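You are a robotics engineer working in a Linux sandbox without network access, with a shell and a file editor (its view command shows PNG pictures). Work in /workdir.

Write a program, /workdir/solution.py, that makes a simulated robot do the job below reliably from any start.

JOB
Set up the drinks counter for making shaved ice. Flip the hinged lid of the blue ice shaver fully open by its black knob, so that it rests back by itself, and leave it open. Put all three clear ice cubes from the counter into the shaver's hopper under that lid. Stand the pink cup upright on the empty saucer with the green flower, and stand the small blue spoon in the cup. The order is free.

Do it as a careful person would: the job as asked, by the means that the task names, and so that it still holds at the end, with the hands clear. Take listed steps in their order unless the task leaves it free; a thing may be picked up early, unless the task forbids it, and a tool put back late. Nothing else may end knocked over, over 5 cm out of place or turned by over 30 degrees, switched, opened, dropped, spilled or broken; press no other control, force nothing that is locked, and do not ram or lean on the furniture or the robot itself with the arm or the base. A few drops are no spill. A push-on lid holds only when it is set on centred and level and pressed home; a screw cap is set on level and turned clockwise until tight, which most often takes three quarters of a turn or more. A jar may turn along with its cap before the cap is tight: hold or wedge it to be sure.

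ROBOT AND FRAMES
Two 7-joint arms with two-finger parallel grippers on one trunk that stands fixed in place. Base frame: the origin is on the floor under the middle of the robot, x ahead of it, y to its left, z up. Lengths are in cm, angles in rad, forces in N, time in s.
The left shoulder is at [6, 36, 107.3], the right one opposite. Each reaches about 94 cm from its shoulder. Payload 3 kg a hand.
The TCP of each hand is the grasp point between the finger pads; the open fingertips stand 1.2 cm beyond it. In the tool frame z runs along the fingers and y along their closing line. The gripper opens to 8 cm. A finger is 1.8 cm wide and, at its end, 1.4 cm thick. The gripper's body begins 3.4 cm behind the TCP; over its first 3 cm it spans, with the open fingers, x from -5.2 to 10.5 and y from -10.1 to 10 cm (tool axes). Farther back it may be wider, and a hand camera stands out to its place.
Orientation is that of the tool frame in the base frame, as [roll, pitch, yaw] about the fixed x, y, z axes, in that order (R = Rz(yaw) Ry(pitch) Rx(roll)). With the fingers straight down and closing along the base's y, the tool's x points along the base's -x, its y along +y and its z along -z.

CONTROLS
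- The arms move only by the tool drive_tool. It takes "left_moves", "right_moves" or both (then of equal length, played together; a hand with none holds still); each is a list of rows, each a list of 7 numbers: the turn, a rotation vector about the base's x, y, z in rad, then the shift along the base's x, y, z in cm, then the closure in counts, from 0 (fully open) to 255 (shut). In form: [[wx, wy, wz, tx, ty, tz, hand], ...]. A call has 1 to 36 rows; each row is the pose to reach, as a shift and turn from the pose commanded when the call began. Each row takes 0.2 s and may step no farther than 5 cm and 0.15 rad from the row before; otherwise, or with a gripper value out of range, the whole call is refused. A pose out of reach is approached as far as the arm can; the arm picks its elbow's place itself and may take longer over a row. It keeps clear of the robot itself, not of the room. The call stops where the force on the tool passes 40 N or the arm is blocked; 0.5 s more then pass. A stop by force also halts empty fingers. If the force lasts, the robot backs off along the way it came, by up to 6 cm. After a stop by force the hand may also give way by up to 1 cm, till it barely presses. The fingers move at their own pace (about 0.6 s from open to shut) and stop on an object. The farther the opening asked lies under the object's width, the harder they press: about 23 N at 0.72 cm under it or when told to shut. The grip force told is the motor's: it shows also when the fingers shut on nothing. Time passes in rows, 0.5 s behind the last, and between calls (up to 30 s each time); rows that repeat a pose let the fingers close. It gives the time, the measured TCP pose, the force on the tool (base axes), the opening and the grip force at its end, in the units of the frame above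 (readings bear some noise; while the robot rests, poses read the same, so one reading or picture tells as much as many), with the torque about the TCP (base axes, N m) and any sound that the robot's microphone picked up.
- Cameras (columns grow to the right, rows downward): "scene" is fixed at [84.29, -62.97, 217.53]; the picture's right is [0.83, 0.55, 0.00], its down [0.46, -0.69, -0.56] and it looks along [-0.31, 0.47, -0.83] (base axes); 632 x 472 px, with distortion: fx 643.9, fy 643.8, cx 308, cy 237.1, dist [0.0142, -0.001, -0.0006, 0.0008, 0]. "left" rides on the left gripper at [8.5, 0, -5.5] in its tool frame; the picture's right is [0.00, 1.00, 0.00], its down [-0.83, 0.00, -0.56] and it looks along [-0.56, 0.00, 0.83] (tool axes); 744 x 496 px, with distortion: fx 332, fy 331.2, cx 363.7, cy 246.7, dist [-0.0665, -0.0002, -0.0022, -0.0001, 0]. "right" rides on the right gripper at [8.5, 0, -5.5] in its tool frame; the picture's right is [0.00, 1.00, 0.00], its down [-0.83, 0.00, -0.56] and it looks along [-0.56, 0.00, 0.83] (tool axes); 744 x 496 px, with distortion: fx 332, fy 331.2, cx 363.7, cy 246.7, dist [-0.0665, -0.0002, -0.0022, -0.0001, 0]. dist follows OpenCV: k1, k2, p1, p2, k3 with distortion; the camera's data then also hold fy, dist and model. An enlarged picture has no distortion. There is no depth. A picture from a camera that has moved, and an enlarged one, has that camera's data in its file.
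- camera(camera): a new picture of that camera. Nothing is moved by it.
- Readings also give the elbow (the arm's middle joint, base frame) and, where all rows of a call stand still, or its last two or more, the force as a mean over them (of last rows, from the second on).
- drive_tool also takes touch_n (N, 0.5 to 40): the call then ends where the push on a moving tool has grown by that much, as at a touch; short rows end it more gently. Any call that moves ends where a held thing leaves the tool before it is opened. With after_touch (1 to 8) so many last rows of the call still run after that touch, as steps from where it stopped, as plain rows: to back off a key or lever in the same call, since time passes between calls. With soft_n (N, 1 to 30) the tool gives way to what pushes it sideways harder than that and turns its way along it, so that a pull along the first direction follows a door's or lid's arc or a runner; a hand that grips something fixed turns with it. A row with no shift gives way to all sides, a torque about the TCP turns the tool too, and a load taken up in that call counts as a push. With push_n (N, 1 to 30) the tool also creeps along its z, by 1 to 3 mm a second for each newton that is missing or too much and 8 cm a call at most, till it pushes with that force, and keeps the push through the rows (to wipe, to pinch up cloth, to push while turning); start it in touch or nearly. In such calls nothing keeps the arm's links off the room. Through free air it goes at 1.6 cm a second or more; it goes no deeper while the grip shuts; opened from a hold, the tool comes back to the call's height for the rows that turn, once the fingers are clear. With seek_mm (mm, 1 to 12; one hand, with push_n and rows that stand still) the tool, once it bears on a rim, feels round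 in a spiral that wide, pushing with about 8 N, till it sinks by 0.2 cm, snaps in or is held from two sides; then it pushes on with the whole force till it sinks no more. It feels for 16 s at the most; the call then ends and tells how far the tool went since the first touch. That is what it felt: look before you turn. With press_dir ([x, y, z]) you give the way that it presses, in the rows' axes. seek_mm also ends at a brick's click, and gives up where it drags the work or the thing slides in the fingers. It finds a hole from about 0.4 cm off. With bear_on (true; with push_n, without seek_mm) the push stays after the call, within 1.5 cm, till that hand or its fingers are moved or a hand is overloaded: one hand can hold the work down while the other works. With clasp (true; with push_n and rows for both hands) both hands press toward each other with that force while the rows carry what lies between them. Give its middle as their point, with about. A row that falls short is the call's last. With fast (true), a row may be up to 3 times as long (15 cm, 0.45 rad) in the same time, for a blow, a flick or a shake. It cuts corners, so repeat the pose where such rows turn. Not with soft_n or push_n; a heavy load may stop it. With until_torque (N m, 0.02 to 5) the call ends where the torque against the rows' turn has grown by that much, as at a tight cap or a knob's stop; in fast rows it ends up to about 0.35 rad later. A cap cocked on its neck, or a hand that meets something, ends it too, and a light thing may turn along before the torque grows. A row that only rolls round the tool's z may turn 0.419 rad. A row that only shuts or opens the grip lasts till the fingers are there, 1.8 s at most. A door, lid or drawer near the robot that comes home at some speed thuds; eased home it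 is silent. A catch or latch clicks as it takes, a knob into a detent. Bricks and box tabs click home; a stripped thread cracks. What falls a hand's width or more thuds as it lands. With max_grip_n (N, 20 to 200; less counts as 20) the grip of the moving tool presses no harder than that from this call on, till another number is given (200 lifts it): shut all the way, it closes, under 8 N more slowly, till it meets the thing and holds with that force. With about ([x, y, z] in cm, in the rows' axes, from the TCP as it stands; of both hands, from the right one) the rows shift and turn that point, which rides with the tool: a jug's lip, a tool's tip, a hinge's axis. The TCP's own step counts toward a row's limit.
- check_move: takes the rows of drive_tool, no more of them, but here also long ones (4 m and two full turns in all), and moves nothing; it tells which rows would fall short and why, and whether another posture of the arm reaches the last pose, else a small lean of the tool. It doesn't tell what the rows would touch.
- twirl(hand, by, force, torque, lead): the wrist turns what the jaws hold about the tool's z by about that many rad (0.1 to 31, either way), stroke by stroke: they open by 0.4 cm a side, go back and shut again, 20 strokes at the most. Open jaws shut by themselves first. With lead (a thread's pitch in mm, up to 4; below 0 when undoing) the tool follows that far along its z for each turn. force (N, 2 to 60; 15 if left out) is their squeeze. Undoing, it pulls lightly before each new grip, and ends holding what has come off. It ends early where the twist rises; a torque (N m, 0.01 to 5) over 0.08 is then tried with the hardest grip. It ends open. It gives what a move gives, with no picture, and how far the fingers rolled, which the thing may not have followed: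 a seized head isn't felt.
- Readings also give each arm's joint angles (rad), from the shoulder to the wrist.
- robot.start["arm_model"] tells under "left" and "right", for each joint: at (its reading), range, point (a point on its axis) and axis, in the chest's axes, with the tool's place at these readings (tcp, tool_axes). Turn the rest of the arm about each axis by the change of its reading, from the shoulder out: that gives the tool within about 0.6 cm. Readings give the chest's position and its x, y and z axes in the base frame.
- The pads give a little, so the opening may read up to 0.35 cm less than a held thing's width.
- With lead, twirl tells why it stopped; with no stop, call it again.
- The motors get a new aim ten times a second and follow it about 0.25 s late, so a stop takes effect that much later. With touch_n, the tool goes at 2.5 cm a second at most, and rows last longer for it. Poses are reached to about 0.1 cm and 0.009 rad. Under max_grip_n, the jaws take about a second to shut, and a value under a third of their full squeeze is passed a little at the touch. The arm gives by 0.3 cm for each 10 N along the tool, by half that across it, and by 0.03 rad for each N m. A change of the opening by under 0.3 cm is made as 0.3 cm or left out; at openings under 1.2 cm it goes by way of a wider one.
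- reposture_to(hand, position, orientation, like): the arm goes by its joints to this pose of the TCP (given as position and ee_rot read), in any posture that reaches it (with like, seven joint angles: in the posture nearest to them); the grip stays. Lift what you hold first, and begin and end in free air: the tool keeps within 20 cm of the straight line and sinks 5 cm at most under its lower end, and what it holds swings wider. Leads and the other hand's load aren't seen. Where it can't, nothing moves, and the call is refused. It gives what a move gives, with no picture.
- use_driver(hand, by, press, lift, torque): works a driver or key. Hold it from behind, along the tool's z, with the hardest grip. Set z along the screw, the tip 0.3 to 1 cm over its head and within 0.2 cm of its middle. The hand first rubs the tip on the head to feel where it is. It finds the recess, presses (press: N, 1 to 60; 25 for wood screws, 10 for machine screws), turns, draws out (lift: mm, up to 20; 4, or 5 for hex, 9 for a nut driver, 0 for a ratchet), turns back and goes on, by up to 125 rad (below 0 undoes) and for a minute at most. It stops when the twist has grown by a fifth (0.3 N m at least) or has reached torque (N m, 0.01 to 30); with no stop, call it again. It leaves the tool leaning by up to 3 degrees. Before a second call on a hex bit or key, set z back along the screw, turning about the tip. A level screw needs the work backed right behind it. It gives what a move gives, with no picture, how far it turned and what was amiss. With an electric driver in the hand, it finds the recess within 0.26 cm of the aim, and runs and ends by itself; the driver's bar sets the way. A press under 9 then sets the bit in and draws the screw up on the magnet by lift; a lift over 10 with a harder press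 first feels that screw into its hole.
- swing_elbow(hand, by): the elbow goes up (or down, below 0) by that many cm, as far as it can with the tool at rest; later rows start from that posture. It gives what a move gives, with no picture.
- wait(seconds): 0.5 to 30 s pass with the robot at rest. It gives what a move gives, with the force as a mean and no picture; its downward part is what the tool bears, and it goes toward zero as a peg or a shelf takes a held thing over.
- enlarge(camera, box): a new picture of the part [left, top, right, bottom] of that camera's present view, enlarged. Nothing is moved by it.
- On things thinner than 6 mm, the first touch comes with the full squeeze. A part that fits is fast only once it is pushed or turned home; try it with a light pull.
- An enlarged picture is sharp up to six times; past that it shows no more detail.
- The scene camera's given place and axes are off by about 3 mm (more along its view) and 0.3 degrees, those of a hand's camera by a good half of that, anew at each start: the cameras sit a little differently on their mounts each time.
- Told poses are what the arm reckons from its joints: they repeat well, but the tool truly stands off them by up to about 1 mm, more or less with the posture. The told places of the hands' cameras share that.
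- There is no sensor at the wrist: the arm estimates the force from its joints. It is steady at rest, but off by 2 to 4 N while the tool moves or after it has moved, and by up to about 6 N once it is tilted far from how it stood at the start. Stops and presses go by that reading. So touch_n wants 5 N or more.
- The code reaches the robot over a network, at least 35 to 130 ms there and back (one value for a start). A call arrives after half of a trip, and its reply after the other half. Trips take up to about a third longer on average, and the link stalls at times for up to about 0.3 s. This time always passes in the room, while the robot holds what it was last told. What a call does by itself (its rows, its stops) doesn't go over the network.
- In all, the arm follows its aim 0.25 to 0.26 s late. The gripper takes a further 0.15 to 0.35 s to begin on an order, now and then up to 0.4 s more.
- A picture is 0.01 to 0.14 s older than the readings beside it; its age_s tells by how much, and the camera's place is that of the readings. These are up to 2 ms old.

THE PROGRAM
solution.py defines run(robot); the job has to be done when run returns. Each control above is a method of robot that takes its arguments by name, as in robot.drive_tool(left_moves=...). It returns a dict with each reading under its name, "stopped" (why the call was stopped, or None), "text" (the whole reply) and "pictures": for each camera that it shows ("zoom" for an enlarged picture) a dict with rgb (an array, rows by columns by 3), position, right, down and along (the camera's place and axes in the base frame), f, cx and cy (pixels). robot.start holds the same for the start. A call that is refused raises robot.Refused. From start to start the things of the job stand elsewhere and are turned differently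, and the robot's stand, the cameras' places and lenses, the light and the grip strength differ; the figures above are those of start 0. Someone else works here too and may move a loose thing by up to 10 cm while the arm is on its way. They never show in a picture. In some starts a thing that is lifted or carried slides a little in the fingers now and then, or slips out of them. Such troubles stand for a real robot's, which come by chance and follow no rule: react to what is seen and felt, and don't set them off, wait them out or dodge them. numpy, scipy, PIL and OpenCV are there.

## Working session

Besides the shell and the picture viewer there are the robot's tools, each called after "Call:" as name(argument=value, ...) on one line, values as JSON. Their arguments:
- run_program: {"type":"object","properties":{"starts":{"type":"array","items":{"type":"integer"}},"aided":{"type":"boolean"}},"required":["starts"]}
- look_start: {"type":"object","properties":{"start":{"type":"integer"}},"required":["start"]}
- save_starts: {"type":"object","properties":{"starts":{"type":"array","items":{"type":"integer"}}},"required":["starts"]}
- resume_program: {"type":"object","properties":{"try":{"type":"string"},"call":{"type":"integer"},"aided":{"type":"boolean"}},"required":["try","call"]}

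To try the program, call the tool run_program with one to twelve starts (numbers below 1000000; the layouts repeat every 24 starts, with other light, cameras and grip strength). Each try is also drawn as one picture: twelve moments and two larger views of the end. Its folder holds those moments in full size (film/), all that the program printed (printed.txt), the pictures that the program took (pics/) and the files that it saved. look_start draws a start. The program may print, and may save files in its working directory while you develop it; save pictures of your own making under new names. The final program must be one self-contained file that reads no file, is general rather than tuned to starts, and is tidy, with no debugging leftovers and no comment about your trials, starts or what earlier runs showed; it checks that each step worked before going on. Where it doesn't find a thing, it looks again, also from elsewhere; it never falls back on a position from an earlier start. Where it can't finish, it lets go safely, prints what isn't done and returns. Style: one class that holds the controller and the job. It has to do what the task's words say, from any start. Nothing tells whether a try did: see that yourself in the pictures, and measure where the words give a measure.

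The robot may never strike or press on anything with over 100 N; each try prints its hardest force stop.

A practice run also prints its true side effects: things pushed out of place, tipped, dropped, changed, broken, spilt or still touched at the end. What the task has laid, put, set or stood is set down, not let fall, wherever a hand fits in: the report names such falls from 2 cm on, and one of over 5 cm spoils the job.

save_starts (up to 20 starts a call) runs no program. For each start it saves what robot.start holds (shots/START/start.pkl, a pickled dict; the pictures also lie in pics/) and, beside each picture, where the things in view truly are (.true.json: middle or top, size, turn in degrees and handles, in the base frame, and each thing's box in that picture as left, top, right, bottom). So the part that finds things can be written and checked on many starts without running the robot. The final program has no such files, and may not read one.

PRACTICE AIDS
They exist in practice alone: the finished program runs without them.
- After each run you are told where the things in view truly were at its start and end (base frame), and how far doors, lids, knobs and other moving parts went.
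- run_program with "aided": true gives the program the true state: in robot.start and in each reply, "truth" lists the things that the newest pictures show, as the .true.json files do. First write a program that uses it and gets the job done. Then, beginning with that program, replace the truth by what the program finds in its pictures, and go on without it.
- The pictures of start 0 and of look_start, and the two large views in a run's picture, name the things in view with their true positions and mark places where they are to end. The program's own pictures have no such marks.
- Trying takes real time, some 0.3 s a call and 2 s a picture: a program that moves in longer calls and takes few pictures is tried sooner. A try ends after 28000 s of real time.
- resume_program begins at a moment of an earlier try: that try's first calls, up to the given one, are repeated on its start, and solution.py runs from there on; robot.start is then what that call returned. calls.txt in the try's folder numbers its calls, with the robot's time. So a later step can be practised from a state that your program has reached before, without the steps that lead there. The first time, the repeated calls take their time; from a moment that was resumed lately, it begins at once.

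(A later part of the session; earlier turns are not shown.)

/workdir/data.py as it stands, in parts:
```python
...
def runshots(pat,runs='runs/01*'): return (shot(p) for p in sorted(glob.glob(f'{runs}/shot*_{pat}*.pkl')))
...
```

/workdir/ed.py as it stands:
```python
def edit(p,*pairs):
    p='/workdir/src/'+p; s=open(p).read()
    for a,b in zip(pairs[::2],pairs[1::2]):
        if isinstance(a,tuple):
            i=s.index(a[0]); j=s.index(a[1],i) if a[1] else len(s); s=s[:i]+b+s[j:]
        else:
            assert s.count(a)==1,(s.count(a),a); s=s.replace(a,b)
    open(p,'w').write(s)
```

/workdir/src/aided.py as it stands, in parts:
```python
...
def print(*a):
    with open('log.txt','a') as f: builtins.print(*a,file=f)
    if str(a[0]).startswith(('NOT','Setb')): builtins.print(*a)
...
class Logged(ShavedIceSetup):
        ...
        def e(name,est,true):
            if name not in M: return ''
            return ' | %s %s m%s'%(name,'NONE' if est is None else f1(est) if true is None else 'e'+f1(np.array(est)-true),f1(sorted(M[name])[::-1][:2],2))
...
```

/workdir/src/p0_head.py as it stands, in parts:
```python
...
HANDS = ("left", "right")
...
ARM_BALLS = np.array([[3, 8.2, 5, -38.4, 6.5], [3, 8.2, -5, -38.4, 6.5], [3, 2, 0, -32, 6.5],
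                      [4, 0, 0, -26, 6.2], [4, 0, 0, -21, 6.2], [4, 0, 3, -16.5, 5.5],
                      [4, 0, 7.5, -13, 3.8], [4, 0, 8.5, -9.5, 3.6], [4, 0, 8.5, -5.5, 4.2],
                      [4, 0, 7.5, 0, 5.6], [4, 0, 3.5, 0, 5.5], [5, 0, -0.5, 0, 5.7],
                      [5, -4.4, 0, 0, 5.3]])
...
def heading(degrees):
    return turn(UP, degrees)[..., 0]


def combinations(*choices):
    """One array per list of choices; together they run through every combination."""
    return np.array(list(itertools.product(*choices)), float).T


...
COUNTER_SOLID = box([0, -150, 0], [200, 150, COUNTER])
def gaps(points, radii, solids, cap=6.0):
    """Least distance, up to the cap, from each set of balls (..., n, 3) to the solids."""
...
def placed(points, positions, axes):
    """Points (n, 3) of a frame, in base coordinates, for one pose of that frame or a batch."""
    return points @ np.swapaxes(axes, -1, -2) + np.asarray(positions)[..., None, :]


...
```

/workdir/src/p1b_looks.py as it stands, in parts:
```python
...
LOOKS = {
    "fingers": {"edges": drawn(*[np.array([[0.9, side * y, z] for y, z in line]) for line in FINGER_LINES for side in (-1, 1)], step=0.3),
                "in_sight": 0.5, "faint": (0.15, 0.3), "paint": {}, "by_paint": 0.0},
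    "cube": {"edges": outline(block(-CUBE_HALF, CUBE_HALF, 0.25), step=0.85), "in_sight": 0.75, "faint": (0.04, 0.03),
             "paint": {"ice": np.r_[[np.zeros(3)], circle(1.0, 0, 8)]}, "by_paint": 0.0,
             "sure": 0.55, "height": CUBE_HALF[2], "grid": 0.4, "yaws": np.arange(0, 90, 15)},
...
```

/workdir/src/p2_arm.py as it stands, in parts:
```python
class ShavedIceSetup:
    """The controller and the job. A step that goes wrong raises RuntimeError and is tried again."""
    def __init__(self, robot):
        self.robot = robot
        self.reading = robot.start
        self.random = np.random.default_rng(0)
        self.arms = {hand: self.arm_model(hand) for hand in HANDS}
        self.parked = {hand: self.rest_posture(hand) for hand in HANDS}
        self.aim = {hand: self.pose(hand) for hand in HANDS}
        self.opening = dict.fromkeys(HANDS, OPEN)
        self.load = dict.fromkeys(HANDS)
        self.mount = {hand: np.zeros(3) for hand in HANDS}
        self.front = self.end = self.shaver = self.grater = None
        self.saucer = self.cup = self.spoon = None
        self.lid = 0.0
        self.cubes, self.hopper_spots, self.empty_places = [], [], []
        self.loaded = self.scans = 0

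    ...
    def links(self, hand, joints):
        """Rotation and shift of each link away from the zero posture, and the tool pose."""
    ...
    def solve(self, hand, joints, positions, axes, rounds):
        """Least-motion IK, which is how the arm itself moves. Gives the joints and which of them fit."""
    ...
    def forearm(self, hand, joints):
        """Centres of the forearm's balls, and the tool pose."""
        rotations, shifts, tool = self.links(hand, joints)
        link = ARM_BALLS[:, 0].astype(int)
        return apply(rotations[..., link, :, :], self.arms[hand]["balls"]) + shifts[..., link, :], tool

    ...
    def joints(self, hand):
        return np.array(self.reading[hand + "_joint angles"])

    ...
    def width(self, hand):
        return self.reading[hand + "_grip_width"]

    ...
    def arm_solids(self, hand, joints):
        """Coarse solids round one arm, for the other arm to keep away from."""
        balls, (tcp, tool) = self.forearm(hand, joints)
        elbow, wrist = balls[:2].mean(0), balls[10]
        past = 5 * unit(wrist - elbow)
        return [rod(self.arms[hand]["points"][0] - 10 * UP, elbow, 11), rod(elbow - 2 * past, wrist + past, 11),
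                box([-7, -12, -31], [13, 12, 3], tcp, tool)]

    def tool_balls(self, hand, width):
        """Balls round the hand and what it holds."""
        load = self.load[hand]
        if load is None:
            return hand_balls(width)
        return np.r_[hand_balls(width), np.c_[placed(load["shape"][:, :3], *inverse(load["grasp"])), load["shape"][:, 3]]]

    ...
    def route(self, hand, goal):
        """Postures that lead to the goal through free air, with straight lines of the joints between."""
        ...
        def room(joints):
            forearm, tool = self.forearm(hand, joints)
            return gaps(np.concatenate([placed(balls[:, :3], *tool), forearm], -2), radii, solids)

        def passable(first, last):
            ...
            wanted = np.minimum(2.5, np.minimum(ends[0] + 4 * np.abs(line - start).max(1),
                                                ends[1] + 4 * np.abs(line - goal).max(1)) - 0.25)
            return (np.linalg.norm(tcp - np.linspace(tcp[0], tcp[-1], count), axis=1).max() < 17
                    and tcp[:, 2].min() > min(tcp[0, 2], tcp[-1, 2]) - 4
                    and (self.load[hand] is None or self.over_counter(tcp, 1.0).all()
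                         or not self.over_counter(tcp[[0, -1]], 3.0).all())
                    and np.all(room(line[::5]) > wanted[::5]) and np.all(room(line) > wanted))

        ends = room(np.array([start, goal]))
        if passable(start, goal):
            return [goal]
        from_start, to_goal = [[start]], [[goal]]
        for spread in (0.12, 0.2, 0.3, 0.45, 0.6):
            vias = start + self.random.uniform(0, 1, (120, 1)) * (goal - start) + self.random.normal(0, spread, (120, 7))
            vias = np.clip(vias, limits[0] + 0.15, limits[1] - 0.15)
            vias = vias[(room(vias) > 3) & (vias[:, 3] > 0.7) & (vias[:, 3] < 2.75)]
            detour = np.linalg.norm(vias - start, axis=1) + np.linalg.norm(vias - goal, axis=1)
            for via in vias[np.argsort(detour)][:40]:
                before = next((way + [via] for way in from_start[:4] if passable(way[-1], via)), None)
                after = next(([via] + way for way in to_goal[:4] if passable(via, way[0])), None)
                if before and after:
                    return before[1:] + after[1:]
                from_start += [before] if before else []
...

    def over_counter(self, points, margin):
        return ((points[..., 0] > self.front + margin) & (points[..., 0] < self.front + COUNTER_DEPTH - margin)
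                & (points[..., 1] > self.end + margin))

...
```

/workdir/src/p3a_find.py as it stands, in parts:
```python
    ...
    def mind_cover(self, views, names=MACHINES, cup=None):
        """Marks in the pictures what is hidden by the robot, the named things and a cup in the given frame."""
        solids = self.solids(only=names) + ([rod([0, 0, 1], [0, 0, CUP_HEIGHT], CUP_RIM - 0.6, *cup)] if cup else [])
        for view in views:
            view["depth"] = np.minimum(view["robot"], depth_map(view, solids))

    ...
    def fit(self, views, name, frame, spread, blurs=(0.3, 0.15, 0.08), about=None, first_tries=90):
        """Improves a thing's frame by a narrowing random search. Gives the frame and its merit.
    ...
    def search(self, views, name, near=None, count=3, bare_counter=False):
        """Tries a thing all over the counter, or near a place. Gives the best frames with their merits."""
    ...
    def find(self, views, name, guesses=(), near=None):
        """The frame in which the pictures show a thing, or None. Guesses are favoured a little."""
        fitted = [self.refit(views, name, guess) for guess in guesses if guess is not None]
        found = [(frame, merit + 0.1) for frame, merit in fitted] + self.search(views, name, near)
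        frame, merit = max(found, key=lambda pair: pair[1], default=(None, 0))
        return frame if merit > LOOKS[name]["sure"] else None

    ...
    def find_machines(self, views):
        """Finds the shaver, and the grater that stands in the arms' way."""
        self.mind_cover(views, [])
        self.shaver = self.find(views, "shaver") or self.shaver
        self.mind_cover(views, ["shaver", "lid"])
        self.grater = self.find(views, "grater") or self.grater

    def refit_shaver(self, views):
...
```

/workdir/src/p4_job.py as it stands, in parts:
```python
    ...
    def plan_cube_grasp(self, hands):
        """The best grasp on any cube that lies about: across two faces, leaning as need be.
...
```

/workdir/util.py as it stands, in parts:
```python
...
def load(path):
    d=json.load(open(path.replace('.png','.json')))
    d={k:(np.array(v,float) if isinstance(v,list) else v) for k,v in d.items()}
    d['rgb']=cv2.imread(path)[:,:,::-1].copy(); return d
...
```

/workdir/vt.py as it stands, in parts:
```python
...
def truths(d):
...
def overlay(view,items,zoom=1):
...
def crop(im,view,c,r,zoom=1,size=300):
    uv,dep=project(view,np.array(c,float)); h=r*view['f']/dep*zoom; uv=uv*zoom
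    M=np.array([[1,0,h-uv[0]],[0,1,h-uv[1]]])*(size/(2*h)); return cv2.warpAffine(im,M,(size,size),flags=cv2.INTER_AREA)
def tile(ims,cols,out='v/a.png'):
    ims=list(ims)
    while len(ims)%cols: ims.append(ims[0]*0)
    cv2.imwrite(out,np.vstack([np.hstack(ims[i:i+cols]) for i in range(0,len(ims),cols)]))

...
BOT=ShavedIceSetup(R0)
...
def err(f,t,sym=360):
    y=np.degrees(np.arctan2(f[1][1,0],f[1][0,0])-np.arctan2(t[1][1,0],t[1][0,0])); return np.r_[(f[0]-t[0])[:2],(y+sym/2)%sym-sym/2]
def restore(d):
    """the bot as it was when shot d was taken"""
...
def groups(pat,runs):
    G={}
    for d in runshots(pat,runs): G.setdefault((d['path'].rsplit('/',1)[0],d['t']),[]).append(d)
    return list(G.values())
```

```bash
cd /workdir && grep -l "no free way" runs/01[12]_*/printed.txt; cat runs/012_start70/printed.txt; cat runs/012_start70/log.txt | cut -c1-260; cat vt.py data.py
```

```text
runs/011_start49/printed.txt
runs/012_start70/printed.txt
Setback: no free way for the right arm.
Setback: the left hand was held up (stopped in row 2 (left hand): the force on the tool changed by as much as was asked; the commanded pose now lies on the row's line, as far along as the tool got).
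  first_survey t=0 cpu=3.0 | shaver e[0.1,-0.0,0.0] m[0.57,0.57] | grater e[0.0,0.0,0.0] m[0.46,0.25]
STEP survey 0.0
  survey t=20 cpu=8.2 | shaver e[0.2,-0.0,0.0] m[0.62,0.62] | grater e[0.0,0.0,0.0] m[0.28,0.26] | cup e[0.1,-0.0,0.0] m[0.83,0.83] | saucer e[0.0,-0.1,0.0] m[0.7,0.17] | spoon e[0.2,-0.1,0.0] m[0.71,0.47] | cubes [0.1,-0.0,0.0] [0.1,-0.0,0.0] [0.1,-0.0,0.0] m
STEP open_lid 20.2
  inspect_shaver t=34 cpu=0.5 | shaver e[0.2,-0.2,0.0] m[0.51] lid 0.0/-0.0
  swing to 75
  follow_shaver t=40 cpu=0.3 | shaver e[0.1,0.3,0.0] m[0.39]
  inspect_shaver t=57 cpu=0.5 | shaver e[0.1,-0.1,0.0] m[0.49] lid 76.5/75.4
   settle 66.4 right touch [85.4,-13.2,125.5] [84.9,-13.2,125.6] [-2.4,-0.3,2.1] 0.0 []
  inspect_shaver t=70 cpu=0.5 | shaver e[0.1,-0.1,0.0] m[0.49] lid 110.0/110.0
STEP load_ice 70.5
  look_again t=78 cpu=0.3 | cubes [0.1,-0.1,0.0] [0.1,-0.0,0.0] [0.1,-0.0,0.0] m[0.89,0.8,0.74,0.42,0.4,0.37,0.34]
   width cube 2.77 86.1
  release right 2.0
  follow_shaver t=90 cpu=0.3 | shaver e[0.1,-0.2,0.0] m[0.38]
   let go cube [79.8,-13.2,114.1] 4.12 94.5
STEP load_ice 99.3
  look_again t=106 cpu=0.3 | cubes [0.1,-0.1,0.0] [0.1,-0.0,0.0] m[0.79,0.68,0.46,0.42,0.37,0.37,0.32]
   width cube 2.77 114.1
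  release right 1.75
  follow_shaver t=118 cpu=0.3 | shaver e[0.1,-0.2,0.0] m[0.4]
   let go cube [75.9,-13.3,113.8] 4.42 123.3
STEP load_ice 128.2
Setback: no free way for the right arm.
STEP survey 130.4
  survey t=146 cpu=7.7 | shaver e[0.2,0.0,0.0] m[0.58,0.58] | grater e[-19.8,23.2,0.0] m[0.31,0.3] | cup e[0.1,-0.0,0.0] m[0.85,0.85] | saucer e[-0.0,-0.1,0.0] m[0.68,0.68] | spoon e[0.2,-0.1,0.0] m[0.66,0.66] | cubes [0.1,-0.0,0.0] m[0.86,0.46,0.45,0.44,0.41,
STEP load_ice 145.8
  look_again t=162 cpu=0.3 | cubes [0.1,-0.1,0.0] m[0.92,0.87,0.44,0.43,0.38,0.34,0.33]
   width cube 2.77 170.4
  release right 1.75
  follow_shaver t=175 cpu=0.3 | shaver e[0.1,-0.1,0.0] m[0.44]
   settle 179.6 right touch [77.4,-13.4,114.5] [77.4,-13.4,115.5] [-0.9,0.4,0.6] 2.77 []
   let go cube [77.7,-13.4,114.9] 4.57 179.6
STEP set_cup 184.5
  look_again t=195 cpu=0.2 | cup e[0.0,0.0,0.0] m[0.8,0.8]
   width cup 0.44 204.4
  look_at_cup_and_saucer t=209 cpu=0.9 | cup e[0.1,0.0,-0.0] m[0.77,0.75] | saucer e[0.0,-0.1,0.0] m[0.64,0.64]
   settle 212.7 left touch [69.3,28.0,97.7] [69.4,28.0,99.2] [0.3,-1.1,1.8] 0.44 []
Setback: the left hand was held up (stopped in row 2 (left hand): the force on the tool changed by as much as was asked; the commanded pose now lies on the row's line, as far along as the tool got).
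   settle 223.6 left touch [57.4,9.1,94.6] [57.4,9.2,95.1] [0.7,-1.2,1.2] 0.44 []
   let go cup [54.5,6.0,89.9] 2.44 223.6
STEP survey 226.3
  survey t=242 cpu=7.9 | shaver e[0.2,0.0,0.0] m[0.57,0.57] | grater e[-19.8,23.2,0.0] m[0.27,0.27] | cup e[0.1,-0.1,0.0] m[0.82,0.82] | saucer e[0.1,-0.1,0.0] m[0.67,0.67] | spoon e[0.2,-0.1,0.0] m[0.67,0.67] | cubes m[0.5,0.46,0.43,0.43,0.39,0.38] front 36.5
STEP set_cup 242.0
  look_again t=255 cpu=0.2 | cup e[-0.0,-0.2,0.0] m[0.91,0.91]
  look_again t=258 cpu=0.2 | cup e[0.0,-0.1,0.0] m[0.91,0.91]
  look_again t=261 cpu=0.2 | cup e[0.1,-0.2,0.0] m[0.79,0.79]
   width cup 0.26 269.8
  look_at_cup_and_saucer t=275 cpu=0.8 | cup e[0.1,-0.2,0.2] m[0.73,0.72] | saucer e[0.2,-0.2,0.0] m[0.68,0.68]
   settle 280.2 left touch [66.3,20.7,95.4] [66.4,20.6,96.1] [0.3,0.2,1.5] 0.26 []
   let go cup [66.6,24.7,91.1] 3.0 280.2
  inspect_cup t=291 cpu=0.5 | cup e[0.0,-0.1,0.0] m[0.74,0.74] | saucer e[0.2,-0.1,0.0] m[0.54,0.54]
STEP stand_spoon 291.1
  look_again t=304 cpu=0.5 | spoon e[0.0,-0.1,0.0] m[0.83,0.83]
   settle 311.6 left touch [62.2,-10.9,91.0] [62.3,-10.9,91.4] [2.6,-1.9,2.4] 2.75 []
   width spoon 0.9 315.2
  look_at_spoon_and_cup t=320 cpu=0.7 | cup e[0.1,-0.0,0.0] m[0.73,0.73] | spoon e[0.1,-0.0,0.0] m[0.52,0.51]
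   let go spoon [66.6,27.7,96.9] 2.6 325.6
  inspect_cup t=332 cpu=0.6 | cup e[-0.1,0.0,0.0] m[0.71,0.71] | saucer e[-0.1,-0.0,0.0] m[0.62,0.62] | spoon e[-0.1,-0.1,0.1] m[0.79]
STEP final_look 331.5
  inspect_shaver t=338 cpu=0.5 | shaver e[0.1,-0.1,0.0] m[0.48] lid 110.0/110.0
  survey t=352 cpu=7.6 | shaver e[0.2,0.0,0.0] m[0.57,0.57] | grater e[-19.8,23.2,0.0] m[0.29,0.27] | cup e[-0.0,-0.0,0.0] m[0.71,0.71] | saucer e[0.0,-0.1,0.0] m[0.73,0.73] | cubes m[0.49,0.41,0.4,0.39,0.34,0.31] front 36.5 end -23.0
  inspect_cup t=367 cpu=0.6 | cup e[-0.0,-0.1,0.0] m[0.67,0.67] | saucer e[0.2,-0.0,0.0] m[0.47,0.47] | spoon e[-0.1,-0.3,0.5] m[0.77]
STEP clear_hands 367.0
Done: the lid is fully open.
Done: all ice cubes are in the hopper.
Done: the cup stands on the saucer.
Done: the spoon stands in the cup.
# vision test helpers
import numpy as np,cv2,glob,time,itertools
from data import *
exec(open('src/p0_head.py').read()+open('src/p1_vision.py').read()+open('src/p1b_looks.py').read()+open('src/p2_arm.py').read()+'\n'+open('src/p3a_find.py').read()+open('src/p3_look.py').read()+open('src/p4_job.py').read())
np.set_printoptions(precision=2,suppress=True,linewidth=170)
def truths(d):
    o={}
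    for t in things(d,'ice shaver lid'):
        f=np.array(t['pivot'])-HINGE; o['shaver']=[(f,np.eye(3))]; R=turn(LEFT,float(t['now'])); o['lid']=[(f+HINGE-R@HINGE,R)]; o['angle']=t['now']; o['grater']=[(f+[4,38,0],np.eye(3))]
    for t in things(d,'sundae cup'): o['cup']=[(np.array(t['centre'])-3.3*UP,np.eye(3))]
    for t in things(d,'talavera saucer'):
        if t['centre'][1]<38: o['saucer']=[(np.array(t['centre'])-UP,np.eye(3))]
    for t in things(d,'enamel spoon'): o['spoon']=[(np.array(t['centre']),turn(UP,t['yaw'])@turn(LEFT,float(t['tilt'])))]
    for t in things(d,'ice cube'): o.setdefault('cube',[]).append((np.array(t['centre']),turn(UP,t['yaw'])))
    return o
def overlay(view,items,zoom=1):
    im=cv2.resize(view['rgb'][:,:,::-1],None,fx=zoom,fy=zoom,interpolation=cv2.INTER_CUBIC)
    for name,(p,R),col in items:
        m,s,a,b=np.moveaxis(LOOKS[name]['edges'],1,0); eye=R.T@(view['position']-p)
        on=(((eye-m)*a).sum(1)>0)!=(((eye-m)*b).sum(1)>0)
        uv,dep=project(view,placed(m[on],p,R))
        for u in (uv[dep>1]+0.5)*zoom-0.5:
            if abs(u).max()<5000: cv2.circle(im,tuple(int(x) for x in (u*16).round()),16,col,-1,cv2.LINE_AA,4)
    return im
def crop(im,view,c,r,zoom=1,size=300):
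    uv,dep=project(view,np.array(c,float)); h=r*view['f']/dep*zoom; uv=uv*zoom
    M=np.array([[1,0,h-uv[0]],[0,1,h-uv[1]]])*(size/(2*h)); return cv2.warpAffine(im,M,(size,size),flags=cv2.INTER_AREA)
def tile(ims,cols,out='v/a.png'):
    ims=list(ims)
    while len(ims)%cols: ims.append(ims[0]*0)
    cv2.imwrite(out,np.vstack([np.hstack(ims[i:i+cols]) for i in range(0,len(ims),cols)]))

ST=pickle.load(open('shots/0/start.pkl','rb'))
class R0: start=ST
BOT=ShavedIceSetup(R0)
def reset():
    b=BOT; b.shaver=b.grater=b.saucer=b.cup=b.spoon=None; b.lid=0.0; b.cubes=[]; b.front=None; return b
MOUNT={}
def mkview(d,cal=True):
    run=d['path'].rsplit('/',1)[0]
    if cal and run not in MOUNT:
        BOT.mount={h:np.zeros(3) for h in HANDS}
        for h in HANDS: BOT.check_mount(h,mkview(next(runshots('top_'+h,run)),False))
        MOUNT[run]=BOT.mount
    if cal: BOT.mount=MOUNT[run]
    r={}
    for h in HANDS:
        r[h+'_joint angles']=d['joints'][h]; r[h+'_grip_width']=d['widths'][h]; r[h+'_position']=d['poses'][h][0]; r[h+'_ee_rot']=Rotation.from_matrix(d['poses'][h][1]).as_euler('xyz')
    BOT.reading=r; return BOT.as_view(d['view'],d['camera'])
def startviews(n):
    BOT.reading=pickle.load(open(f'shots/{n}/start.pkl','rb')); ds=startshots(n)
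    return [BOT.as_view(d['view'],d['camera']) for d in ds],{k:v for d in ds for k,v in truths(d).items()}
def know(T):
    b=reset()
    if 'shaver' in T: b.shaver=T['shaver'][0]; b.grater=T['grater'][0]; b.lid=T['angle']
    return b
def err(f,t,sym=360):
    y=np.degrees(np.arctan2(f[1][1,0],f[1][0,0])-np.arctan2(t[1][1,0],t[1][0,0])); return np.r_[(f[0]-t[0])[:2],(y+sym/2)%sym-sym/2]
def restore(d):
    """the bot as it was when shot d was taken"""
    b=BOT; b.mount=d['mount']; r={'t':d['t']}
    for h in HANDS:
        r[h+'_joint angles']=d['joints'][h]; r[h+'_grip_width']=d['widths'][h]; r[h+'_position']=d['poses'][h][0]; r[h+'_ee_rot']=Rotation.from_matrix(d['poses'][h][1]).as_euler('xyz'); r[h+'_grip_force']=0
    b.reading=r
    for k,v in d['state'].items(): setattr(b,k,list(v) if isinstance(v,list) else v)
    b.load={h:(l and dict(l)) for h,l in d['load'].items()}; b.aim={h:b.pose(h) for h in HANDS}
    return b.as_view(d['view'],d['camera'])
def groups(pat,runs):
    G={}
    for d in runshots(pat,runs): G.setdefault((d['path'].rsplit('/',1)[0],d['t']),[]).append(d)
    return list(G.values())
import glob,json,pickle,numpy as np,cv2
from shotlib import shot
def startshots(n):
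    st=pickle.load(open(f'shots/{n}/start.pkl','rb')); out=[]
    for c,v in st['pictures'].items():
        t=json.load(open(f'shots/{n}/pics/000_{c}.true.json'))
        v={k:(np.array(x,float) if isinstance(x,(list,tuple)) else x) for k,x in v.items()}
        out.append(dict(view=v,truth=t if isinstance(t,list) else t['things'],camera=c,tag='start',path=f'shots/{n}/{c}'))
    return out
def runshots(pat,runs='runs/01*'): return (shot(p) for p in sorted(glob.glob(f'{runs}/shot*_{pat}*.pkl')))
def things(d,name): return [t for t in d['truth'] if t['name']==name and 'centre' in t]
```

```bash
cd /workdir && python3 - <<'E'
from ed import edit
edit('p3a_find.py','''        self.shaver = self.find(views, "shaver") or self.shaver
        self.mind_cover(views, ["shaver", "lid"])
        self.grater = self.find(views, "grater") or self.grater
''','''        self.shaver = self.find(views, "shaver", [self.shaver]) or self.shaver
        self.mind_cover(views, ["shaver", "lid"])
        sightings = [(self.grater, self.grater_merit)] + self.search(views, "grater")
        self.grater, self.grater_merit = max(sightings, key=lambda pair: pair[1])
''','''"""Finds the shaver, and the grater that stands in the arms' way."""''','''"""Finds the shaver, and the grater that stands in the arms' way; of the grater the clearest sighting counts."""''')
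edit('p2_arm.py','''        self.saucer = self.cup = self.spoon = None
''','''        self.grater_merit = LOOKS["grater"]["sure"]
        self.saucer = self.cup = self.spoon = None
''')
E
ls runs/012_start70/ | head -50; cat > t20.py <<'E'
from vt import *
import sys
for run,k in (('runs/012_start70',2),('runs/011_start49',None)):
    G=groups('follow_shaver',run)
    for g in G[1:]:
        d=g[0]; restore(d); b=BOT
        if not b.cubes: continue
        hand=[h for h in HANDS if b.load[h]][0]; b.load[hand]=None
        for cube in list(b.cubes):
            allc=b.cubes
            b.cubes=[cube]+[c for c in allc if c is not cube]
            p=b.plan_cube_grasp([hand]) or b.plan_cube_grasp(HANDS)
            if not p: print('noplan'); continue
            t=time.time()
            try: w=len(b.route(p['hand'],p['joints'][0]))
            except RuntimeError as e: w=e
            print(run,d['t'],hand,p['hand'],p['frame'][0],p['cost'],b.joints(p['hand']),p['joints'][0],p['positions'][0],w,time.time()-t)
E
python3 t20.py
```

```text
calls.txt
film
film.png
log.txt
pics
printed.txt
shot001_scan_right.pkl
shot002_scan_right.pkl
shot003_scan_left.pkl
shot004_scan_left.pkl
shot005_survey_scene.pkl
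shot006_inspect_shaver_right.pkl
shot007_inspect_shaver_left.pkl
shot008_follow_shaver_right.pkl
shot009_follow_shaver_left.pkl
shot010_inspect_shaver_right.pkl
shot011_inspect_shaver_left.pkl
shot012_inspect_shaver_right.pkl
shot013_inspect_shaver_left.pkl
shot014_look_again_right.pkl
shot015_follow_shaver_right.pkl
shot016_follow_shaver_left.pkl
shot017_look_again_right.pkl
shot018_follow_shaver_right.pkl
shot019_follow_shaver_left.pkl
shot020_scan_right.pkl
shot021_scan_right.pkl
shot022_scan_left.pkl
shot023_scan_left.pkl
shot024_survey_scene.pkl
shot025_look_again_right.pkl
shot026_follow_shaver_right.pkl
shot027_follow_shaver_left.pkl
shot028_look_again_left.pkl
shot029_look_at_cup_and_saucer_left.pkl
shot030_look_at_cup_and_saucer_right.pkl
shot031_scan_right.pkl
shot032_scan_right.pkl
shot033_scan_left.pkl
shot034_scan_left.pkl
shot035_survey_scene.pkl
shot036_look_again_left.pkl
shot037_look_again_left.pkl
shot038_look_again_left.pkl
shot039_look_at_cup_and_saucer_left.pkl
shot040_look_at_cup_and_saucer_right.pkl
shot041_inspect_cup_right.pkl
shot042_look_again_left.pkl
shot043_look_at_spoon_and_cup_left.pkl
shot044_look_at_spoon_and_cup_right.pkl
runs/012_start70 90.1 right right [52.31 11.36 91.3 ] 0.2663606965923522 [ 0.29  0.59 -0.01  0.95  0.09  1.31 -0.21] [ 0.8   0.42 -0.    1.7   0.    1.03  0.29] [52.31 11.36 99.35] 3 0.03725266456604004
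runs/012_start70 90.1 right right [52.31 11.36 91.3 ] 0.2663606965923522 [ 0.29  0.59 -0.01  0.95  0.09  1.31 -0.21] [ 0.8   0.42 -0.    1.7   0.    1.03  0.29] [52.31 11.36 99.35] 3 0.030443191528320312
runs/012_start70 118.0 right right [81.11 13.88 91.3 ] 3.42994585970582 [ 0.36  0.39 -0.01  1.28 -0.17  1.17  0.5 ] [ 0.63  0.82 -0.06  1.36 -0.16  0.28 -2.87] [76.42 11.47 97.57] 3 0.7243618965148926
runs/011_start49 89.3 right right [60.31 17.4  91.3 ] 0.19853320242391695 [ 0.41  0.47  0.02  1.17  0.15  1.16 -0.32] [ 0.78  0.79 -0.    1.09  0.    1.27 -0.61] [60.31 17.4  99.35] 2 0.009447097778320312
runs/011_start49 89.3 right right [60.31 17.4  91.3 ] 0.19853320242391695 [ 0.41  0.47  0.02  1.17  0.15  1.16 -0.32] [ 0.78  0.79 -0.    1.09  0.    1.27 -0.61] [60.31 17.4  99.35] 2 0.022320032119750977
runs/011_start49 117.3 right left [85.38 14.17 91.3 ] 2.5432490732836803 [-0.18 -0.89 -0.09  2.04  0.25  1.85 -1.08] [ 0.24  0.61  0.03  1.62  0.07  0.4  -0.14] [81.54 15.54 98.36] 2 0.0985407829284668
```

```bash
cd /workdir && cat > t21.py <<'E'
from vt import *
import sys
d=groups('follow_shaver','runs/012_start70')[2][0]; restore(d); b=BOT; b.load['right']=None
p=b.plan_cube_grasp(['right'])
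ok=0;t=time.time();n=[]
for s in range(30):
    b.random=np.random.default_rng(s)
    try: n.append(len(b.route('right',p['joints'][0]))); ok+=1
    except RuntimeError: pass
print(ok,n,(time.time()-t)/30)
E
python3 t21.py
python3 - <<'E'
from ed import edit
edit('p2_arm.py','''        for spread in (0.12, 0.2, 0.3, 0.45, 0.6):
            vias = start + self.random.uniform(0, 1, (120, 1)) * (goal - start) + self.random.normal(0, spread, (120, 7))
''','''        for spread in (0.12, 0.2, 0.3, 0.45, 0.6) * 3:
            shares = np.clip(self.random.uniform(-0.15, 1.15, (120, 1)), 0, 1)
            vias = start + shares * (goal - start) + self.random.normal(0, spread, (120, 7))
''')
E
python3 t21.py
```

```text
8 [3, 3, 4, 4, 3, 4, 4, 4] 0.6968120416005452
22 [4, 4, 6, 4, 3, 4, 3, 4, 3, 3, 5, 4, 4, 4, 3, 4, 4, 3, 4, 6, 4, 4] 1.333255616823832
```

```bash
cd /workdir && python3 - <<'E'
from ed import edit
edit('p2_arm.py','''        for spread in (0.12, 0.2, 0.3, 0.45, 0.6) * 3:
            shares = np.clip(self.random.uniform(-0.15, 1.15, (120, 1)), 0, 1)
            vias = start + shares * (goal - start) + self.random.normal(0, spread, (120, 7))
''','''        for spread in (0.12, 0.2, 0.3, 0.45, 0.6) * 3:
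            vias = start + self.random.uniform(0, 1, (120, 1)) * (goal - start) + self.random.normal(0, spread, (120, 7))
            if spread == 0.3:
                vias[:40] = self.drawn_back(hand, np.repeat([start, goal], 20, axis=0))
''','''    def over_counter(self''','''    def drawn_back(self, hand, joints):
        """Postures like the given ones, with the tool a random way higher and nearer to the robot."""
        positions, axes = self.links(hand, joints)[2]
        shifts = self.random.uniform([-25, -10, 0], [0, 10, 30], positions.shape)
        return self.solve(hand, joints, positions + shifts, axes, 8)[0]

    def over_counter(self''')
E
python3 t21.py
```

```text
18 [3, 4, 5, 3, 3, 5, 4, 5, 5, 4, 5, 5, 3, 4, 4, 6, 4, 4] 1.69756813844045
```

```bash
cd /workdir && python3 - <<'E'
from ed import edit
edit('p2_arm.py',('        ends = room(np.array([start, goal]))','    def over_counter'),'''        def extended(ways, via):
            nearest = sorted(ways[1:], key=lambda way: np.linalg.norm(way[-1] - via) + 0.3 * len(way))[:3]
            return next((way + [via] for way in ways[:1] + nearest if passable(way[-1], via)), None)

        ends = room(np.array([start, goal]))
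        if passable(start, goal):
            return [goal]
        from_start, from_goal = [[start]], [[goal]]
        for spread in (0.12, 0.2, 0.3, 0.45, 0.6) * 3:
            vias = start + self.random.uniform(0, 1, (120, 1)) * (goal - start) + self.random.normal(0, spread, (120, 7))
            vias = np.clip(vias, limits[0] + 0.15, limits[1] - 0.15)
            vias = vias[(room(vias) > 3) & (vias[:, 3] > 0.7) & (vias[:, 3] < 2.75)]
            detour = np.linalg.norm(vias - start, axis=1) + np.linalg.norm(vias - goal, axis=1)
            for via in vias[np.argsort(detour)][:40]:
                before, after = extended(from_start, via), extended(from_goal, via)
                if before and after:
                    return before[1:] + after[-2::-1]
                from_start += [before] if before else []
                from_goal += [after] if after else []
        raise RuntimeError("no free way for the %s arm" % hand)

''')
E
python3 t21.py
```

```text
19 [3, 3, 3, 3, 4, 3, 3, 3, 3, 4, 3, 3, 3, 4, 4, 4, 3, 4, 3] 1.6378403743108114
```

```bash
cd /workdir && cat > t22.py <<'E'
from vt import *
d=groups('follow_shaver','runs/012_start70')[2][0]; restore(d); b=BOT; b.load['right']=None; hand='right'
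p=b.plan_cube_grasp(['right']); goal=p['joints'][0]; start=b.joints(hand)
balls=b.tool_balls(hand,b.width(hand)); radii=np.r_[balls[:,3],ARM_BALLS[:,4]]
solids=b.solids()+b.arm_solids('left',b.joints('left'))+[COUNTER_SOLID]
def room(j):
    f,t=b.forearm(hand,j); return gaps(np.concatenate([placed(balls[:,:3],*t),f],-2),radii,solids)
print(room(np.array([start,goal])), b.arms[hand]['limits'], b.shaver[0], b.grater[0], b.front, p['axes'][0])
for sh in ([0,0,5],[0,0,10],[0,0,20],[0,0,30],[-5,0,0],[-10,0,0],[-10,0,10],[-20,0,10],[-10,0,30]):
    P,A=b.links(hand,goal)[2]; j,f=b.solve(hand,goal,P+sh,A,10); line=np.linspace(goal,j,10); print(sh,f,j,room(line))
E
python3 t22.py
```

```text
[4.08 1.7 ] [[-2.86 -1.73 -2.86  0.1  -2.86 -0.58 -3.65]
 [ 2.86  1.73  2.86  3.04  2.86  3.12  2.08]] [ 78.12 -13.2   90.  ] [82.04 25.02 90.  ] 36.5 [[ 0.68  0.46  0.57]
 [ 0.35 -0.89  0.29]
 [ 0.64  0.   -0.77]]
[0, 0, 5] True [ 0.62  0.75 -0.04  1.34 -0.16  0.36 -2.89] [1.7  1.36 1.05 0.79 0.57 0.41 0.31 0.28 0.31 0.4 ]
[0, 0, 10] True [ 0.62  0.7  -0.03  1.3  -0.15  0.46 -2.91] [1.7  1.04 0.53 0.24 0.21 0.43 0.89 1.53 2.09 2.79]
[0, 0, 20] True [ 0.6   0.65 -0.    1.12 -0.13  0.68 -2.94] [ 1.7   0.43 -0.05  0.53  1.59  2.37  2.45  2.94  4.6   6.  ]
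[0, 0, 30] True [ 0.6   0.8   0.02  0.61 -0.11  1.04 -2.98] [ 1.7  -0.34 -0.2   0.8   0.54  2.28  5.    6.    6.    6.  ]
[-5, 0, 0] True [ 0.72  0.69 -0.12  1.59 -0.2   0.18 -2.78] [1.7  1.66 1.65 1.79 2.08 2.48 2.93 3.42 3.94 4.42]
[-10, 0, 0] True [ 0.84  0.58 -0.22  1.78 -0.25  0.11 -2.68] [1.7  1.57 1.98 2.82 3.7  4.53 4.57 4.56 4.61 4.76]
[-10, 0, 10] True [ 0.8   0.43 -0.15  1.74 -0.24  0.3  -2.73] [1.7  0.82 1.24 1.94 2.95 4.02 5.22 5.75 6.   6.  ]
[-20, 0, 10] True [ 1.09  0.23 -0.37  2.03 -0.44  0.25 -2.47] [1.7  1.41 2.71 3.99 5.11 6.   6.   6.   6.   6.  ]
[-10, 0, 30] True [ 0.73  0.32 -0.05  1.38 -0.17  0.77 -2.85] [ 1.7  -0.18  0.54  3.07  5.39  5.85  6.    6.    6.    6.  ]
```

```bash
cd /workdir && python3 - <<'E'
from ed import edit
edit('p2_arm.py','''        for spread in (0.12, 0.2, 0.3, 0.45, 0.6) * 3:
            vias = start''','''        for attempt, spread in enumerate((0.12, 0.2, 0.3, 0.45, 0.6) * 2):
            if attempt == 2:
                for ways in (from_start, from_goal):
                    ways += [ways[0] + [via] for via in self.drawn_back(hand, ways[0][0]) if passable(ways[0][0], via)]
            vias = start''','''    def over_counter(self''','''    def drawn_back(self, hand, joints):
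        """Postures like the given one, with the tool nearer to the robot or higher."""
        position, axes = self.links(hand, joints)[2]
        shifts = combinations([-22, -11, 0], [-8, 0, 8], [2, 10, 20]).T
        joints, fits = self.solve(hand, np.tile(joints, (len(shifts), 1)), position + shifts, axes, 8)
        return joints[fits & (joints[:, 3] > 0.7)]

    def over_counter(self''')
E
python3 t21.py
```

```text
30 [3, 4, 4, 3, 4, 3, 4, 4, 3, 3, 3, 3, 3, 4, 4, 3, 4, 4, 4, 3, 3, 4, 3, 4, 4, 4, 3, 3, 3, 4] 0.3876529534657796
```

```bash
cd /workdir && cat t15.py; grep -B2 -A6 "Setback" runs/012_start67/log.txt | cut -c1-250; ls runs | tail -30 | tr '\n' ' '
```

```text
from vt import *
R=[]; rng=np.random.default_rng(0)
for d in list(runshots('look_again','runs/011_*')):
    if not d['state']['cubes'] or d['state']['loaded']>=3: continue
    v=restore(d); b=BOT; e=b.cubes[0]; b.mind_cover([v],cup=b.cup); T=truths(d).get('cube',[])
    t=min(T,key=lambda t:np.linalg.norm(t[0]-e[0])); row=[]
    G=[(e[0]+heading(rng.uniform(0,360))*rng.uniform(3,6),e[1]) for k in range(4)]; G=[g for g in G if min(np.linalg.norm(g[0]-x[0]) for x in T)>2.9]
    for name,bl in (('cube',(.16,.08,.04)),('cube up close',(.16,.1)),('cube up close',(.2,.15)),('cube',(.2,.12))):
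        F=lambda g:b.fit([v],name,g,[.24,.24,0,0,0,7],bl); f,m=F(e)
        row.append((m,np.linalg.norm(t[0]-f[0]),abs(err(f,t,90)[2]),max(F(g)[1] for g in G)))
    R.append(row)
for R in np.array(R).transpose(1,0,2): print(np.sort(R[:,0])[:6],np.sort(R[:,1])[-3:],np.sort(R[:,2])[-3:],np.sort(R[:,3])[-6:])
STEP load_ice 93.2
  look_again t=102 cpu=0.3 | cubes [0.2,0.0,0.0] m[0.52,0.45,0.42,0.33,0.28,0.28,0.21]
Setback: the cube is not where it was seen.
STEP survey 101.5
  survey t=116 cpu=7.8 | shaver e[0.2,-0.0,0.0] m[0.51,0.5] | grater e[0.0,0.1,0.0] m[0.44,0.23] | cup e[0.1,-0.0,0.0] m[0.81,0.81] | saucer e[0.3,-0.0,0.0] m[0.73,0.73] | spoon e[0.1,-0.0,0.0] m[0.78,0.78] | cubes [0.2,0.0,0.0] [0.2,0.0,0.0] m[0.79,
STEP load_ice 116.4
  look_again t=130 cpu=0.3 | cubes [-0.0,0.1,0.0] [0.2,0.0,0.0] m[0.87,0.83,0.75,0.39,0.32,0.32,0.32]
   width cube 2.75 139.0
  release left 1.75
010_start39 010_start40 010_start41 010_start44 010_start45 010_start46 011_start48 011_start49 011_start50 011_start51 011_start52 011_start53 011_start54 011_start55 011_start56 011_start57 011_start58 011_start59 012_start60 012_start61 012_start62 012_start63 012_start64 012_start65 012_start66 012_start67 012_start68 012_start69 012_start70 012_start71 
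```

```bash
cd /workdir && cat > t23.py <<'E'
from vt import *
ims=[]
for d in list(runshots('look_again','runs/012_start67'))[:3]:
    v=restore(d); b=BOT; e=b.cubes[0]; T=truths(d).get('cube',[]); t=min(T,key=lambda t:np.linalg.norm(t[0]-e[0]))
    b.mind_cover([v],cup=b.cup)
    print(d['t'],e[0],t[0],err(e,t,90),b.fit([v],'cube up close',e,[.25,.25,0,0,0,7],(.16,.1))[1],b.fit([v],'cube up close',t,[.25,.25,0,0,0,7],(.16,.1))[1],b.fit([v],'cube',t,[.25,.25,0,0,0,7],(.16,.1))[1])
    ims+=[crop(overlay(v,[]),v,t[0],6,size=400),crop(overlay(v,[('cube',e,(0,0,255))]),v,t[0],6,size=400)]
tile(ims,2)
E
rm -f v/a.png; python3 t23.py
```

```text
66.0 [47.6 -7.8 91.3] [47.4 -7.8 91.3] [ 0.2   0.   -0.28] 0.5105823586252372 0.5103460197685156 0.3628902017499716
101.5 [42.23  8.14 91.3 ] [42.   8.1 91.3] [0.23 0.04 0.52] 0.2819175047722189 0.2746583467777613 0.30900810998916284
129.9 [56.78  1.63 91.3 ] [56.6  1.6 91.3] [0.18 0.03 0.37] 0.8296737073435976 0.8300349506936822 0.9143912948558207
```

View /workdir/v/a.png

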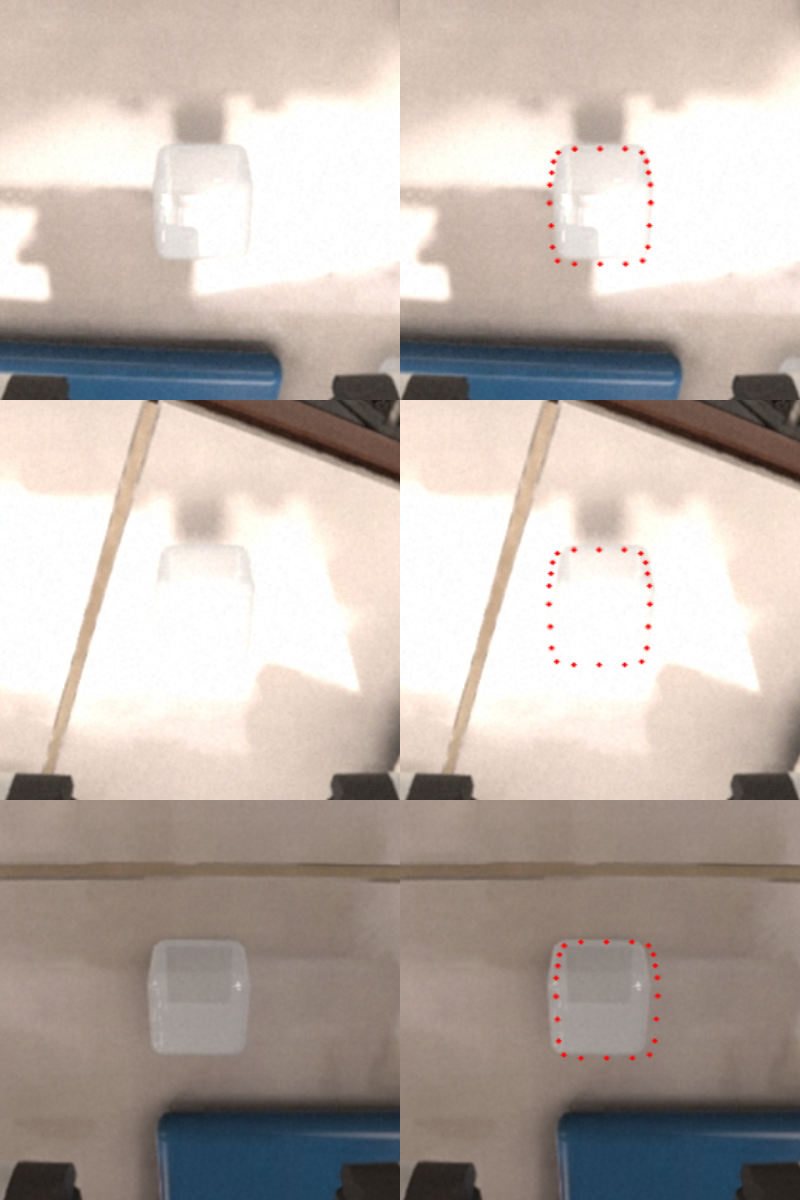

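```bash
cd /workdir && cat > t24.py <<'E'
from vt import *
import collections
for run in sorted(glob.glob('runs/01[12]_*')):
    out=[]
    for d in list(runshots('scan',run))[:4]+list(runshots('survey',run))[:1]:
        rgb=cv2.GaussianBlur(d['view']['rgb'],(0,0),1); out.append((rgb.min(2)>=248).mean())
    hv=[(cv2.GaussianBlur(d['view']['rgb'],(0,0),1).min(2)>=248).mean() for d in runshots('look_again',run)]
    print(run,np.round(out,2),np.round(hv,2))
E
python3 t24.py; sed -n 1,60p t10.py | cut -c1-250; ls t*.py
```

```text
runs/011_start48 [0.02 0.01 0.01 0.03 0.04] [0. 0. 0. 0. 0. 0.]
runs/011_start49 [0.04 0.01 0.   0.   0.03] [0.   0.01 0.   0.   0.   0.02]
runs/011_start50 [0.03 0.   0.03 0.01 0.05] [0.   0.   0.   0.02 0.01]
runs/011_start51 [0.02 0.02 0.   0.   0.  ] [0. 0. 0. 0. 0.]
runs/011_start52 [0. 0. 0. 0. 0.] [0.   0.   0.01 0.02 0.   0.   0.   0.   0.   0.   0.  ]
runs/011_start53 [0.01 0.   0.01 0.04 0.  ] [0.   0.01 0.   0.   0.   0.   0.  ]
runs/011_start54 [0.03 0.03 0.03 0.03 0.02] [0.02 0.03 0.   0.   0.   0.07]
runs/011_start55 [0.   0.   0.03 0.03 0.  ] [0.01 0.07 0.01 0.   0.  ]
runs/011_start56 [0.   0.   0.04 0.04 0.  ] [0. 0. 0. 0. 0. 0.]
runs/011_start57 [0.01 0.02 0.02 0.02 0.02] [0. 0. 0. 0. 0. 0.]
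runs/011_start58 [0.   0.   0.01 0.01 0.  ] [0.04 0.   0.05 0.   0.  ]
runs/011_start59 [0.03 0.02 0.03 0.   0.  ] [0.07 0.12 0.   0.   0.  ]
runs/012_start60 [0.   0.   0.01 0.03 0.03] [0.   0.   0.   0.01 0.  ]
runs/012_start61 [0.03 0.02 0.   0.04 0.02] [0.   0.   0.   0.   0.   0.01]
runs/012_start62 [0.01 0.02 0.04 0.03 0.01] [0.02 0.   0.   0.   0.03 0.  ]
runs/012_start63 [0.07 0.05 0.04 0.04 0.  ] [0.03 0.03 0.   0.   0.  ]
runs/012_start64 [0.02 0.04 0.   0.   0.04] [0.   0.   0.01 0.   0.  ]
runs/012_start65 [0.   0.   0.03 0.02 0.03] [0. 0. 0. 0. 0. 0.]
runs/012_start66 [0.03 0.   0.   0.02 0.04] [0. 0. 0. 0. 0.]
runs/012_start67 [0.04 0.04 0.   0.02 0.03] [0.07 0.08 0.   0.05 0.   0.01]
runs/012_start68 [0.02 0.   0.01 0.03 0.02] [0.   0.01 0.04 0.   0.03]
runs/012_start69 [0.03 0.03 0.01 0.02 0.01] [0.   0.   0.02 0.   0.  ]
runs/012_start70 [0.03 0.01 0.03 0.   0.01] [0.02 0.07 0.03 0.   0.   0.   0.01 0.01]
runs/012_start71 [0.06 0.04 0.   0.05 0.  ] [0.01 0.01 0.01 0.   0.   0.1 ]
from vt import *
import sys
for n in range(int(sys.argv[1]),24,2):
    st=pickle.load(open(f'shots/{n}/start.pkl','rb')); T={k:v for d in startshots(n) for k,v in truths(d).items()}
    class R: start=st
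    b=ShavedIceSetup(R); M={}
    of=b.search
    def S(views,name,*a,**k):
        F=of(views,name,*a,**k); M[name]=[round(float(m),2) for _,m in F]; return F
    b.search=S; t=time.process_time(); b.first_survey()
    print(n,[b.mount[h].round(2).tolist() for h in HANDS],*[(k,getattr(b,k) and err(getattr(b,k),T[k][0]).round(1).tolist(),M[k]) for k in('shaver','grater')],'%.1f'%(time.process_time()-t),flush=True)
t1.py
t10.py
t11.py
t12.py
t13.py
t14.py
t15.py
t16.py
t2.py
t20.py
t21.py
t22.py
t23.py
t24.py
t3.py
t4.py
t5.py
t6.py
t7.py
t8.py
t9.py
```

```bash
cd /workdir && cat > t25.py <<'E'
from vt import *
import sys
b=BOT; orig=ShavedIceSetup.mind_cover
def glare(self,views,*a,**k):
    orig(self,views,*a,**k)
    for v in views: v['depth']=np.where(ndimage.minimum_filter(v['rgb'].min(2),5)>240,0,v['depth']).astype(np.float32)
rng=np.random.default_rng(0)
if sys.argv[1]=='h':
  R=[]
  for d in list(runshots('look_again','runs/01[12]_*')):
    if not d['state']['cubes'] or d['state']['loaded']>=3: continue
    v=restore(d); e=b.cubes[0]; T=truths(d).get('cube',[])
    t=min(T,key=lambda t:np.linalg.norm(t[0]-e[0])); row=[]
    if np.linalg.norm(t[0]-e[0])>1: continue
    G=[(e[0]+heading(rng.uniform(0,360))*rng.uniform(3,6),e[1]) for k in range(5)]; G=[g for g in G if min(np.linalg.norm(g[0]-x[0]) for x in T)>2.9]
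    for mc,ins in ((orig,.75),(glare,.75),(glare,.5)):
        mc(b,[v],cup=b.cup); LOOKS['cube up close']['in_sight']=ins
        F=lambda g:b.fit([v],'cube up close',g,[.25,.25,0,0,0,7],(.16,.1)); f,m=F(e)
        row.append((m,np.linalg.norm(t[0]-f[0]),abs(err(f,t,90)[2]),max(F(g)[1] for g in G)))
    R.append(row)
  for R in np.array(R).transpose(1,0,2): print(np.sort(R[:,0])[:8],np.sort(R[:,1])[-3:],np.sort(R[:,2])[-3:],np.sort(R[:,3])[-8:])
else:
  for run in sorted(glob.glob('runs/01[12]_*')):
    ds=list(runshots('scan',run))[:4]; V=[restore(d) for d in ds]; restore(next(runshots('inspect_shaver',run)))
    T=[t for d in ds for t in truths(d).get('cube',[])]; o=[]
    for mc in (orig,glare):
        mc(b,V,cup=b.cup); F=b.search(V,'cube',None,6,True)
        tr=[m for f,m in F if min(np.linalg.norm(f[0]-t[0]) for t in T)<1]; fa=[m for f,m in F if min(np.linalg.norm(f[0]-t[0]) for t in T)>2.3]
        o+=[np.round(tr,2),np.round(fa[:1],2)]
    print(run,*o,flush=True)
E
python3 t25.py h > h.out 2>&1 & python3 t25.py s; wait; cat h.out
```

```text
runs/011_start48 [0.83 0.77 0.65] [0.46] [0.83 0.77 0.65] [0.46]
runs/011_start49 [0.92 0.76 0.72] [0.45] [0.92 0.76 0.72] [0.45]
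runs/011_start50 [0.79 0.78 0.71] [0.47] [0.79 0.78 0.71] [0.47]
runs/011_start51 [0.84 0.83 0.83] [0.48] [0.84 0.83 0.83] [0.48]
runs/011_start52 [0.93 0.78 0.78] [0.47] [0.93 0.78 0.78] [0.47]
runs/011_start53 [0.89 0.87 0.79] [0.54] [0.89 0.87 0.79] [0.54]
runs/011_start54 [0.79 0.78 0.77] [0.48] [0.79 0.78 0.77] [0.49]
runs/011_start55 [0.73 0.71 0.7 ] [0.46] [0.73 0.71 0.7 ] [0.46]
runs/011_start56 [0.89 0.84 0.7 ] [0.41] [0.89 0.84 0.7 ] [0.41]
runs/011_start57 [0.83 0.8  0.72] [0.52] [0.84 0.8  0.72] [0.52]
runs/011_start58 [0.74 0.73 0.65] [0.51] [0.74 0.73 0.65] [0.51]
runs/011_start59 [0.76 0.73 0.72] [0.49] [0.76 0.73 0.72] [0.49]
runs/012_start60 [0.82 0.79 0.77] [0.5] [0.82 0.79 0.77] [0.5]
runs/012_start61 [0.77 0.72 0.72] [0.49] [0.77 0.72 0.72] [0.49]
runs/012_start62 [0.75 0.73 0.72] [0.5] [0.75 0.73 0.72] [0.5]
runs/012_start63 [0.82 0.81 0.81] [0.51] [0.82 0.81 0.81] [0.51]
runs/012_start64 [0.87 0.85 0.81] [0.42] [0.87 0.85 0.81] [0.42]
runs/012_start65 [0.88 0.78 0.76] [0.48] [0.88 0.78 0.76] [0.48]
runs/012_start66 [0.83 0.7  0.68] [0.43] [0.83 0.7  0.68] [0.43]
runs/012_start67 [0.83 0.82 0.8 ] [0.59] [0.83 0.82 0.8 ] [0.61]
runs/012_start68 [0.83 0.8  0.77] [0.52] [0.83 0.8  0.77] [0.52]
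runs/012_start69 [0.75 0.74 0.62] [0.45] [0.75 0.74 0.62] [0.46]
runs/012_start70 [0.88 0.82 0.82] [0.48] [0.88 0.82 0.82] [0.48]
runs/012_start71 [0.73 0.72 0.61] [0.41] [0.73 0.72 0.61] [0.43]
[0.28 0.35 0.42 0.49 0.51 0.56 0.57 0.57] [0.25 0.26 0.28] [2.23 3.44 3.57] [0.36 0.36 0.36 0.37 0.37 0.38 0.39 0.4 ]
[0.29 0.39 0.42 0.53 0.54 0.56 0.57 0.57] [0.23 0.26 0.29] [2.25 2.31 3.38] [0.35 0.37 0.38 0.39 0.39 0.39 0.42 0.43]
[0.35 0.44 0.45 0.56 0.57 0.57 0.58 0.58] [0.24 0.25 0.26] [3.12 3.32 3.59] [0.37 0.37 0.38 0.38 0.39 0.4  0.44 0.51]
```

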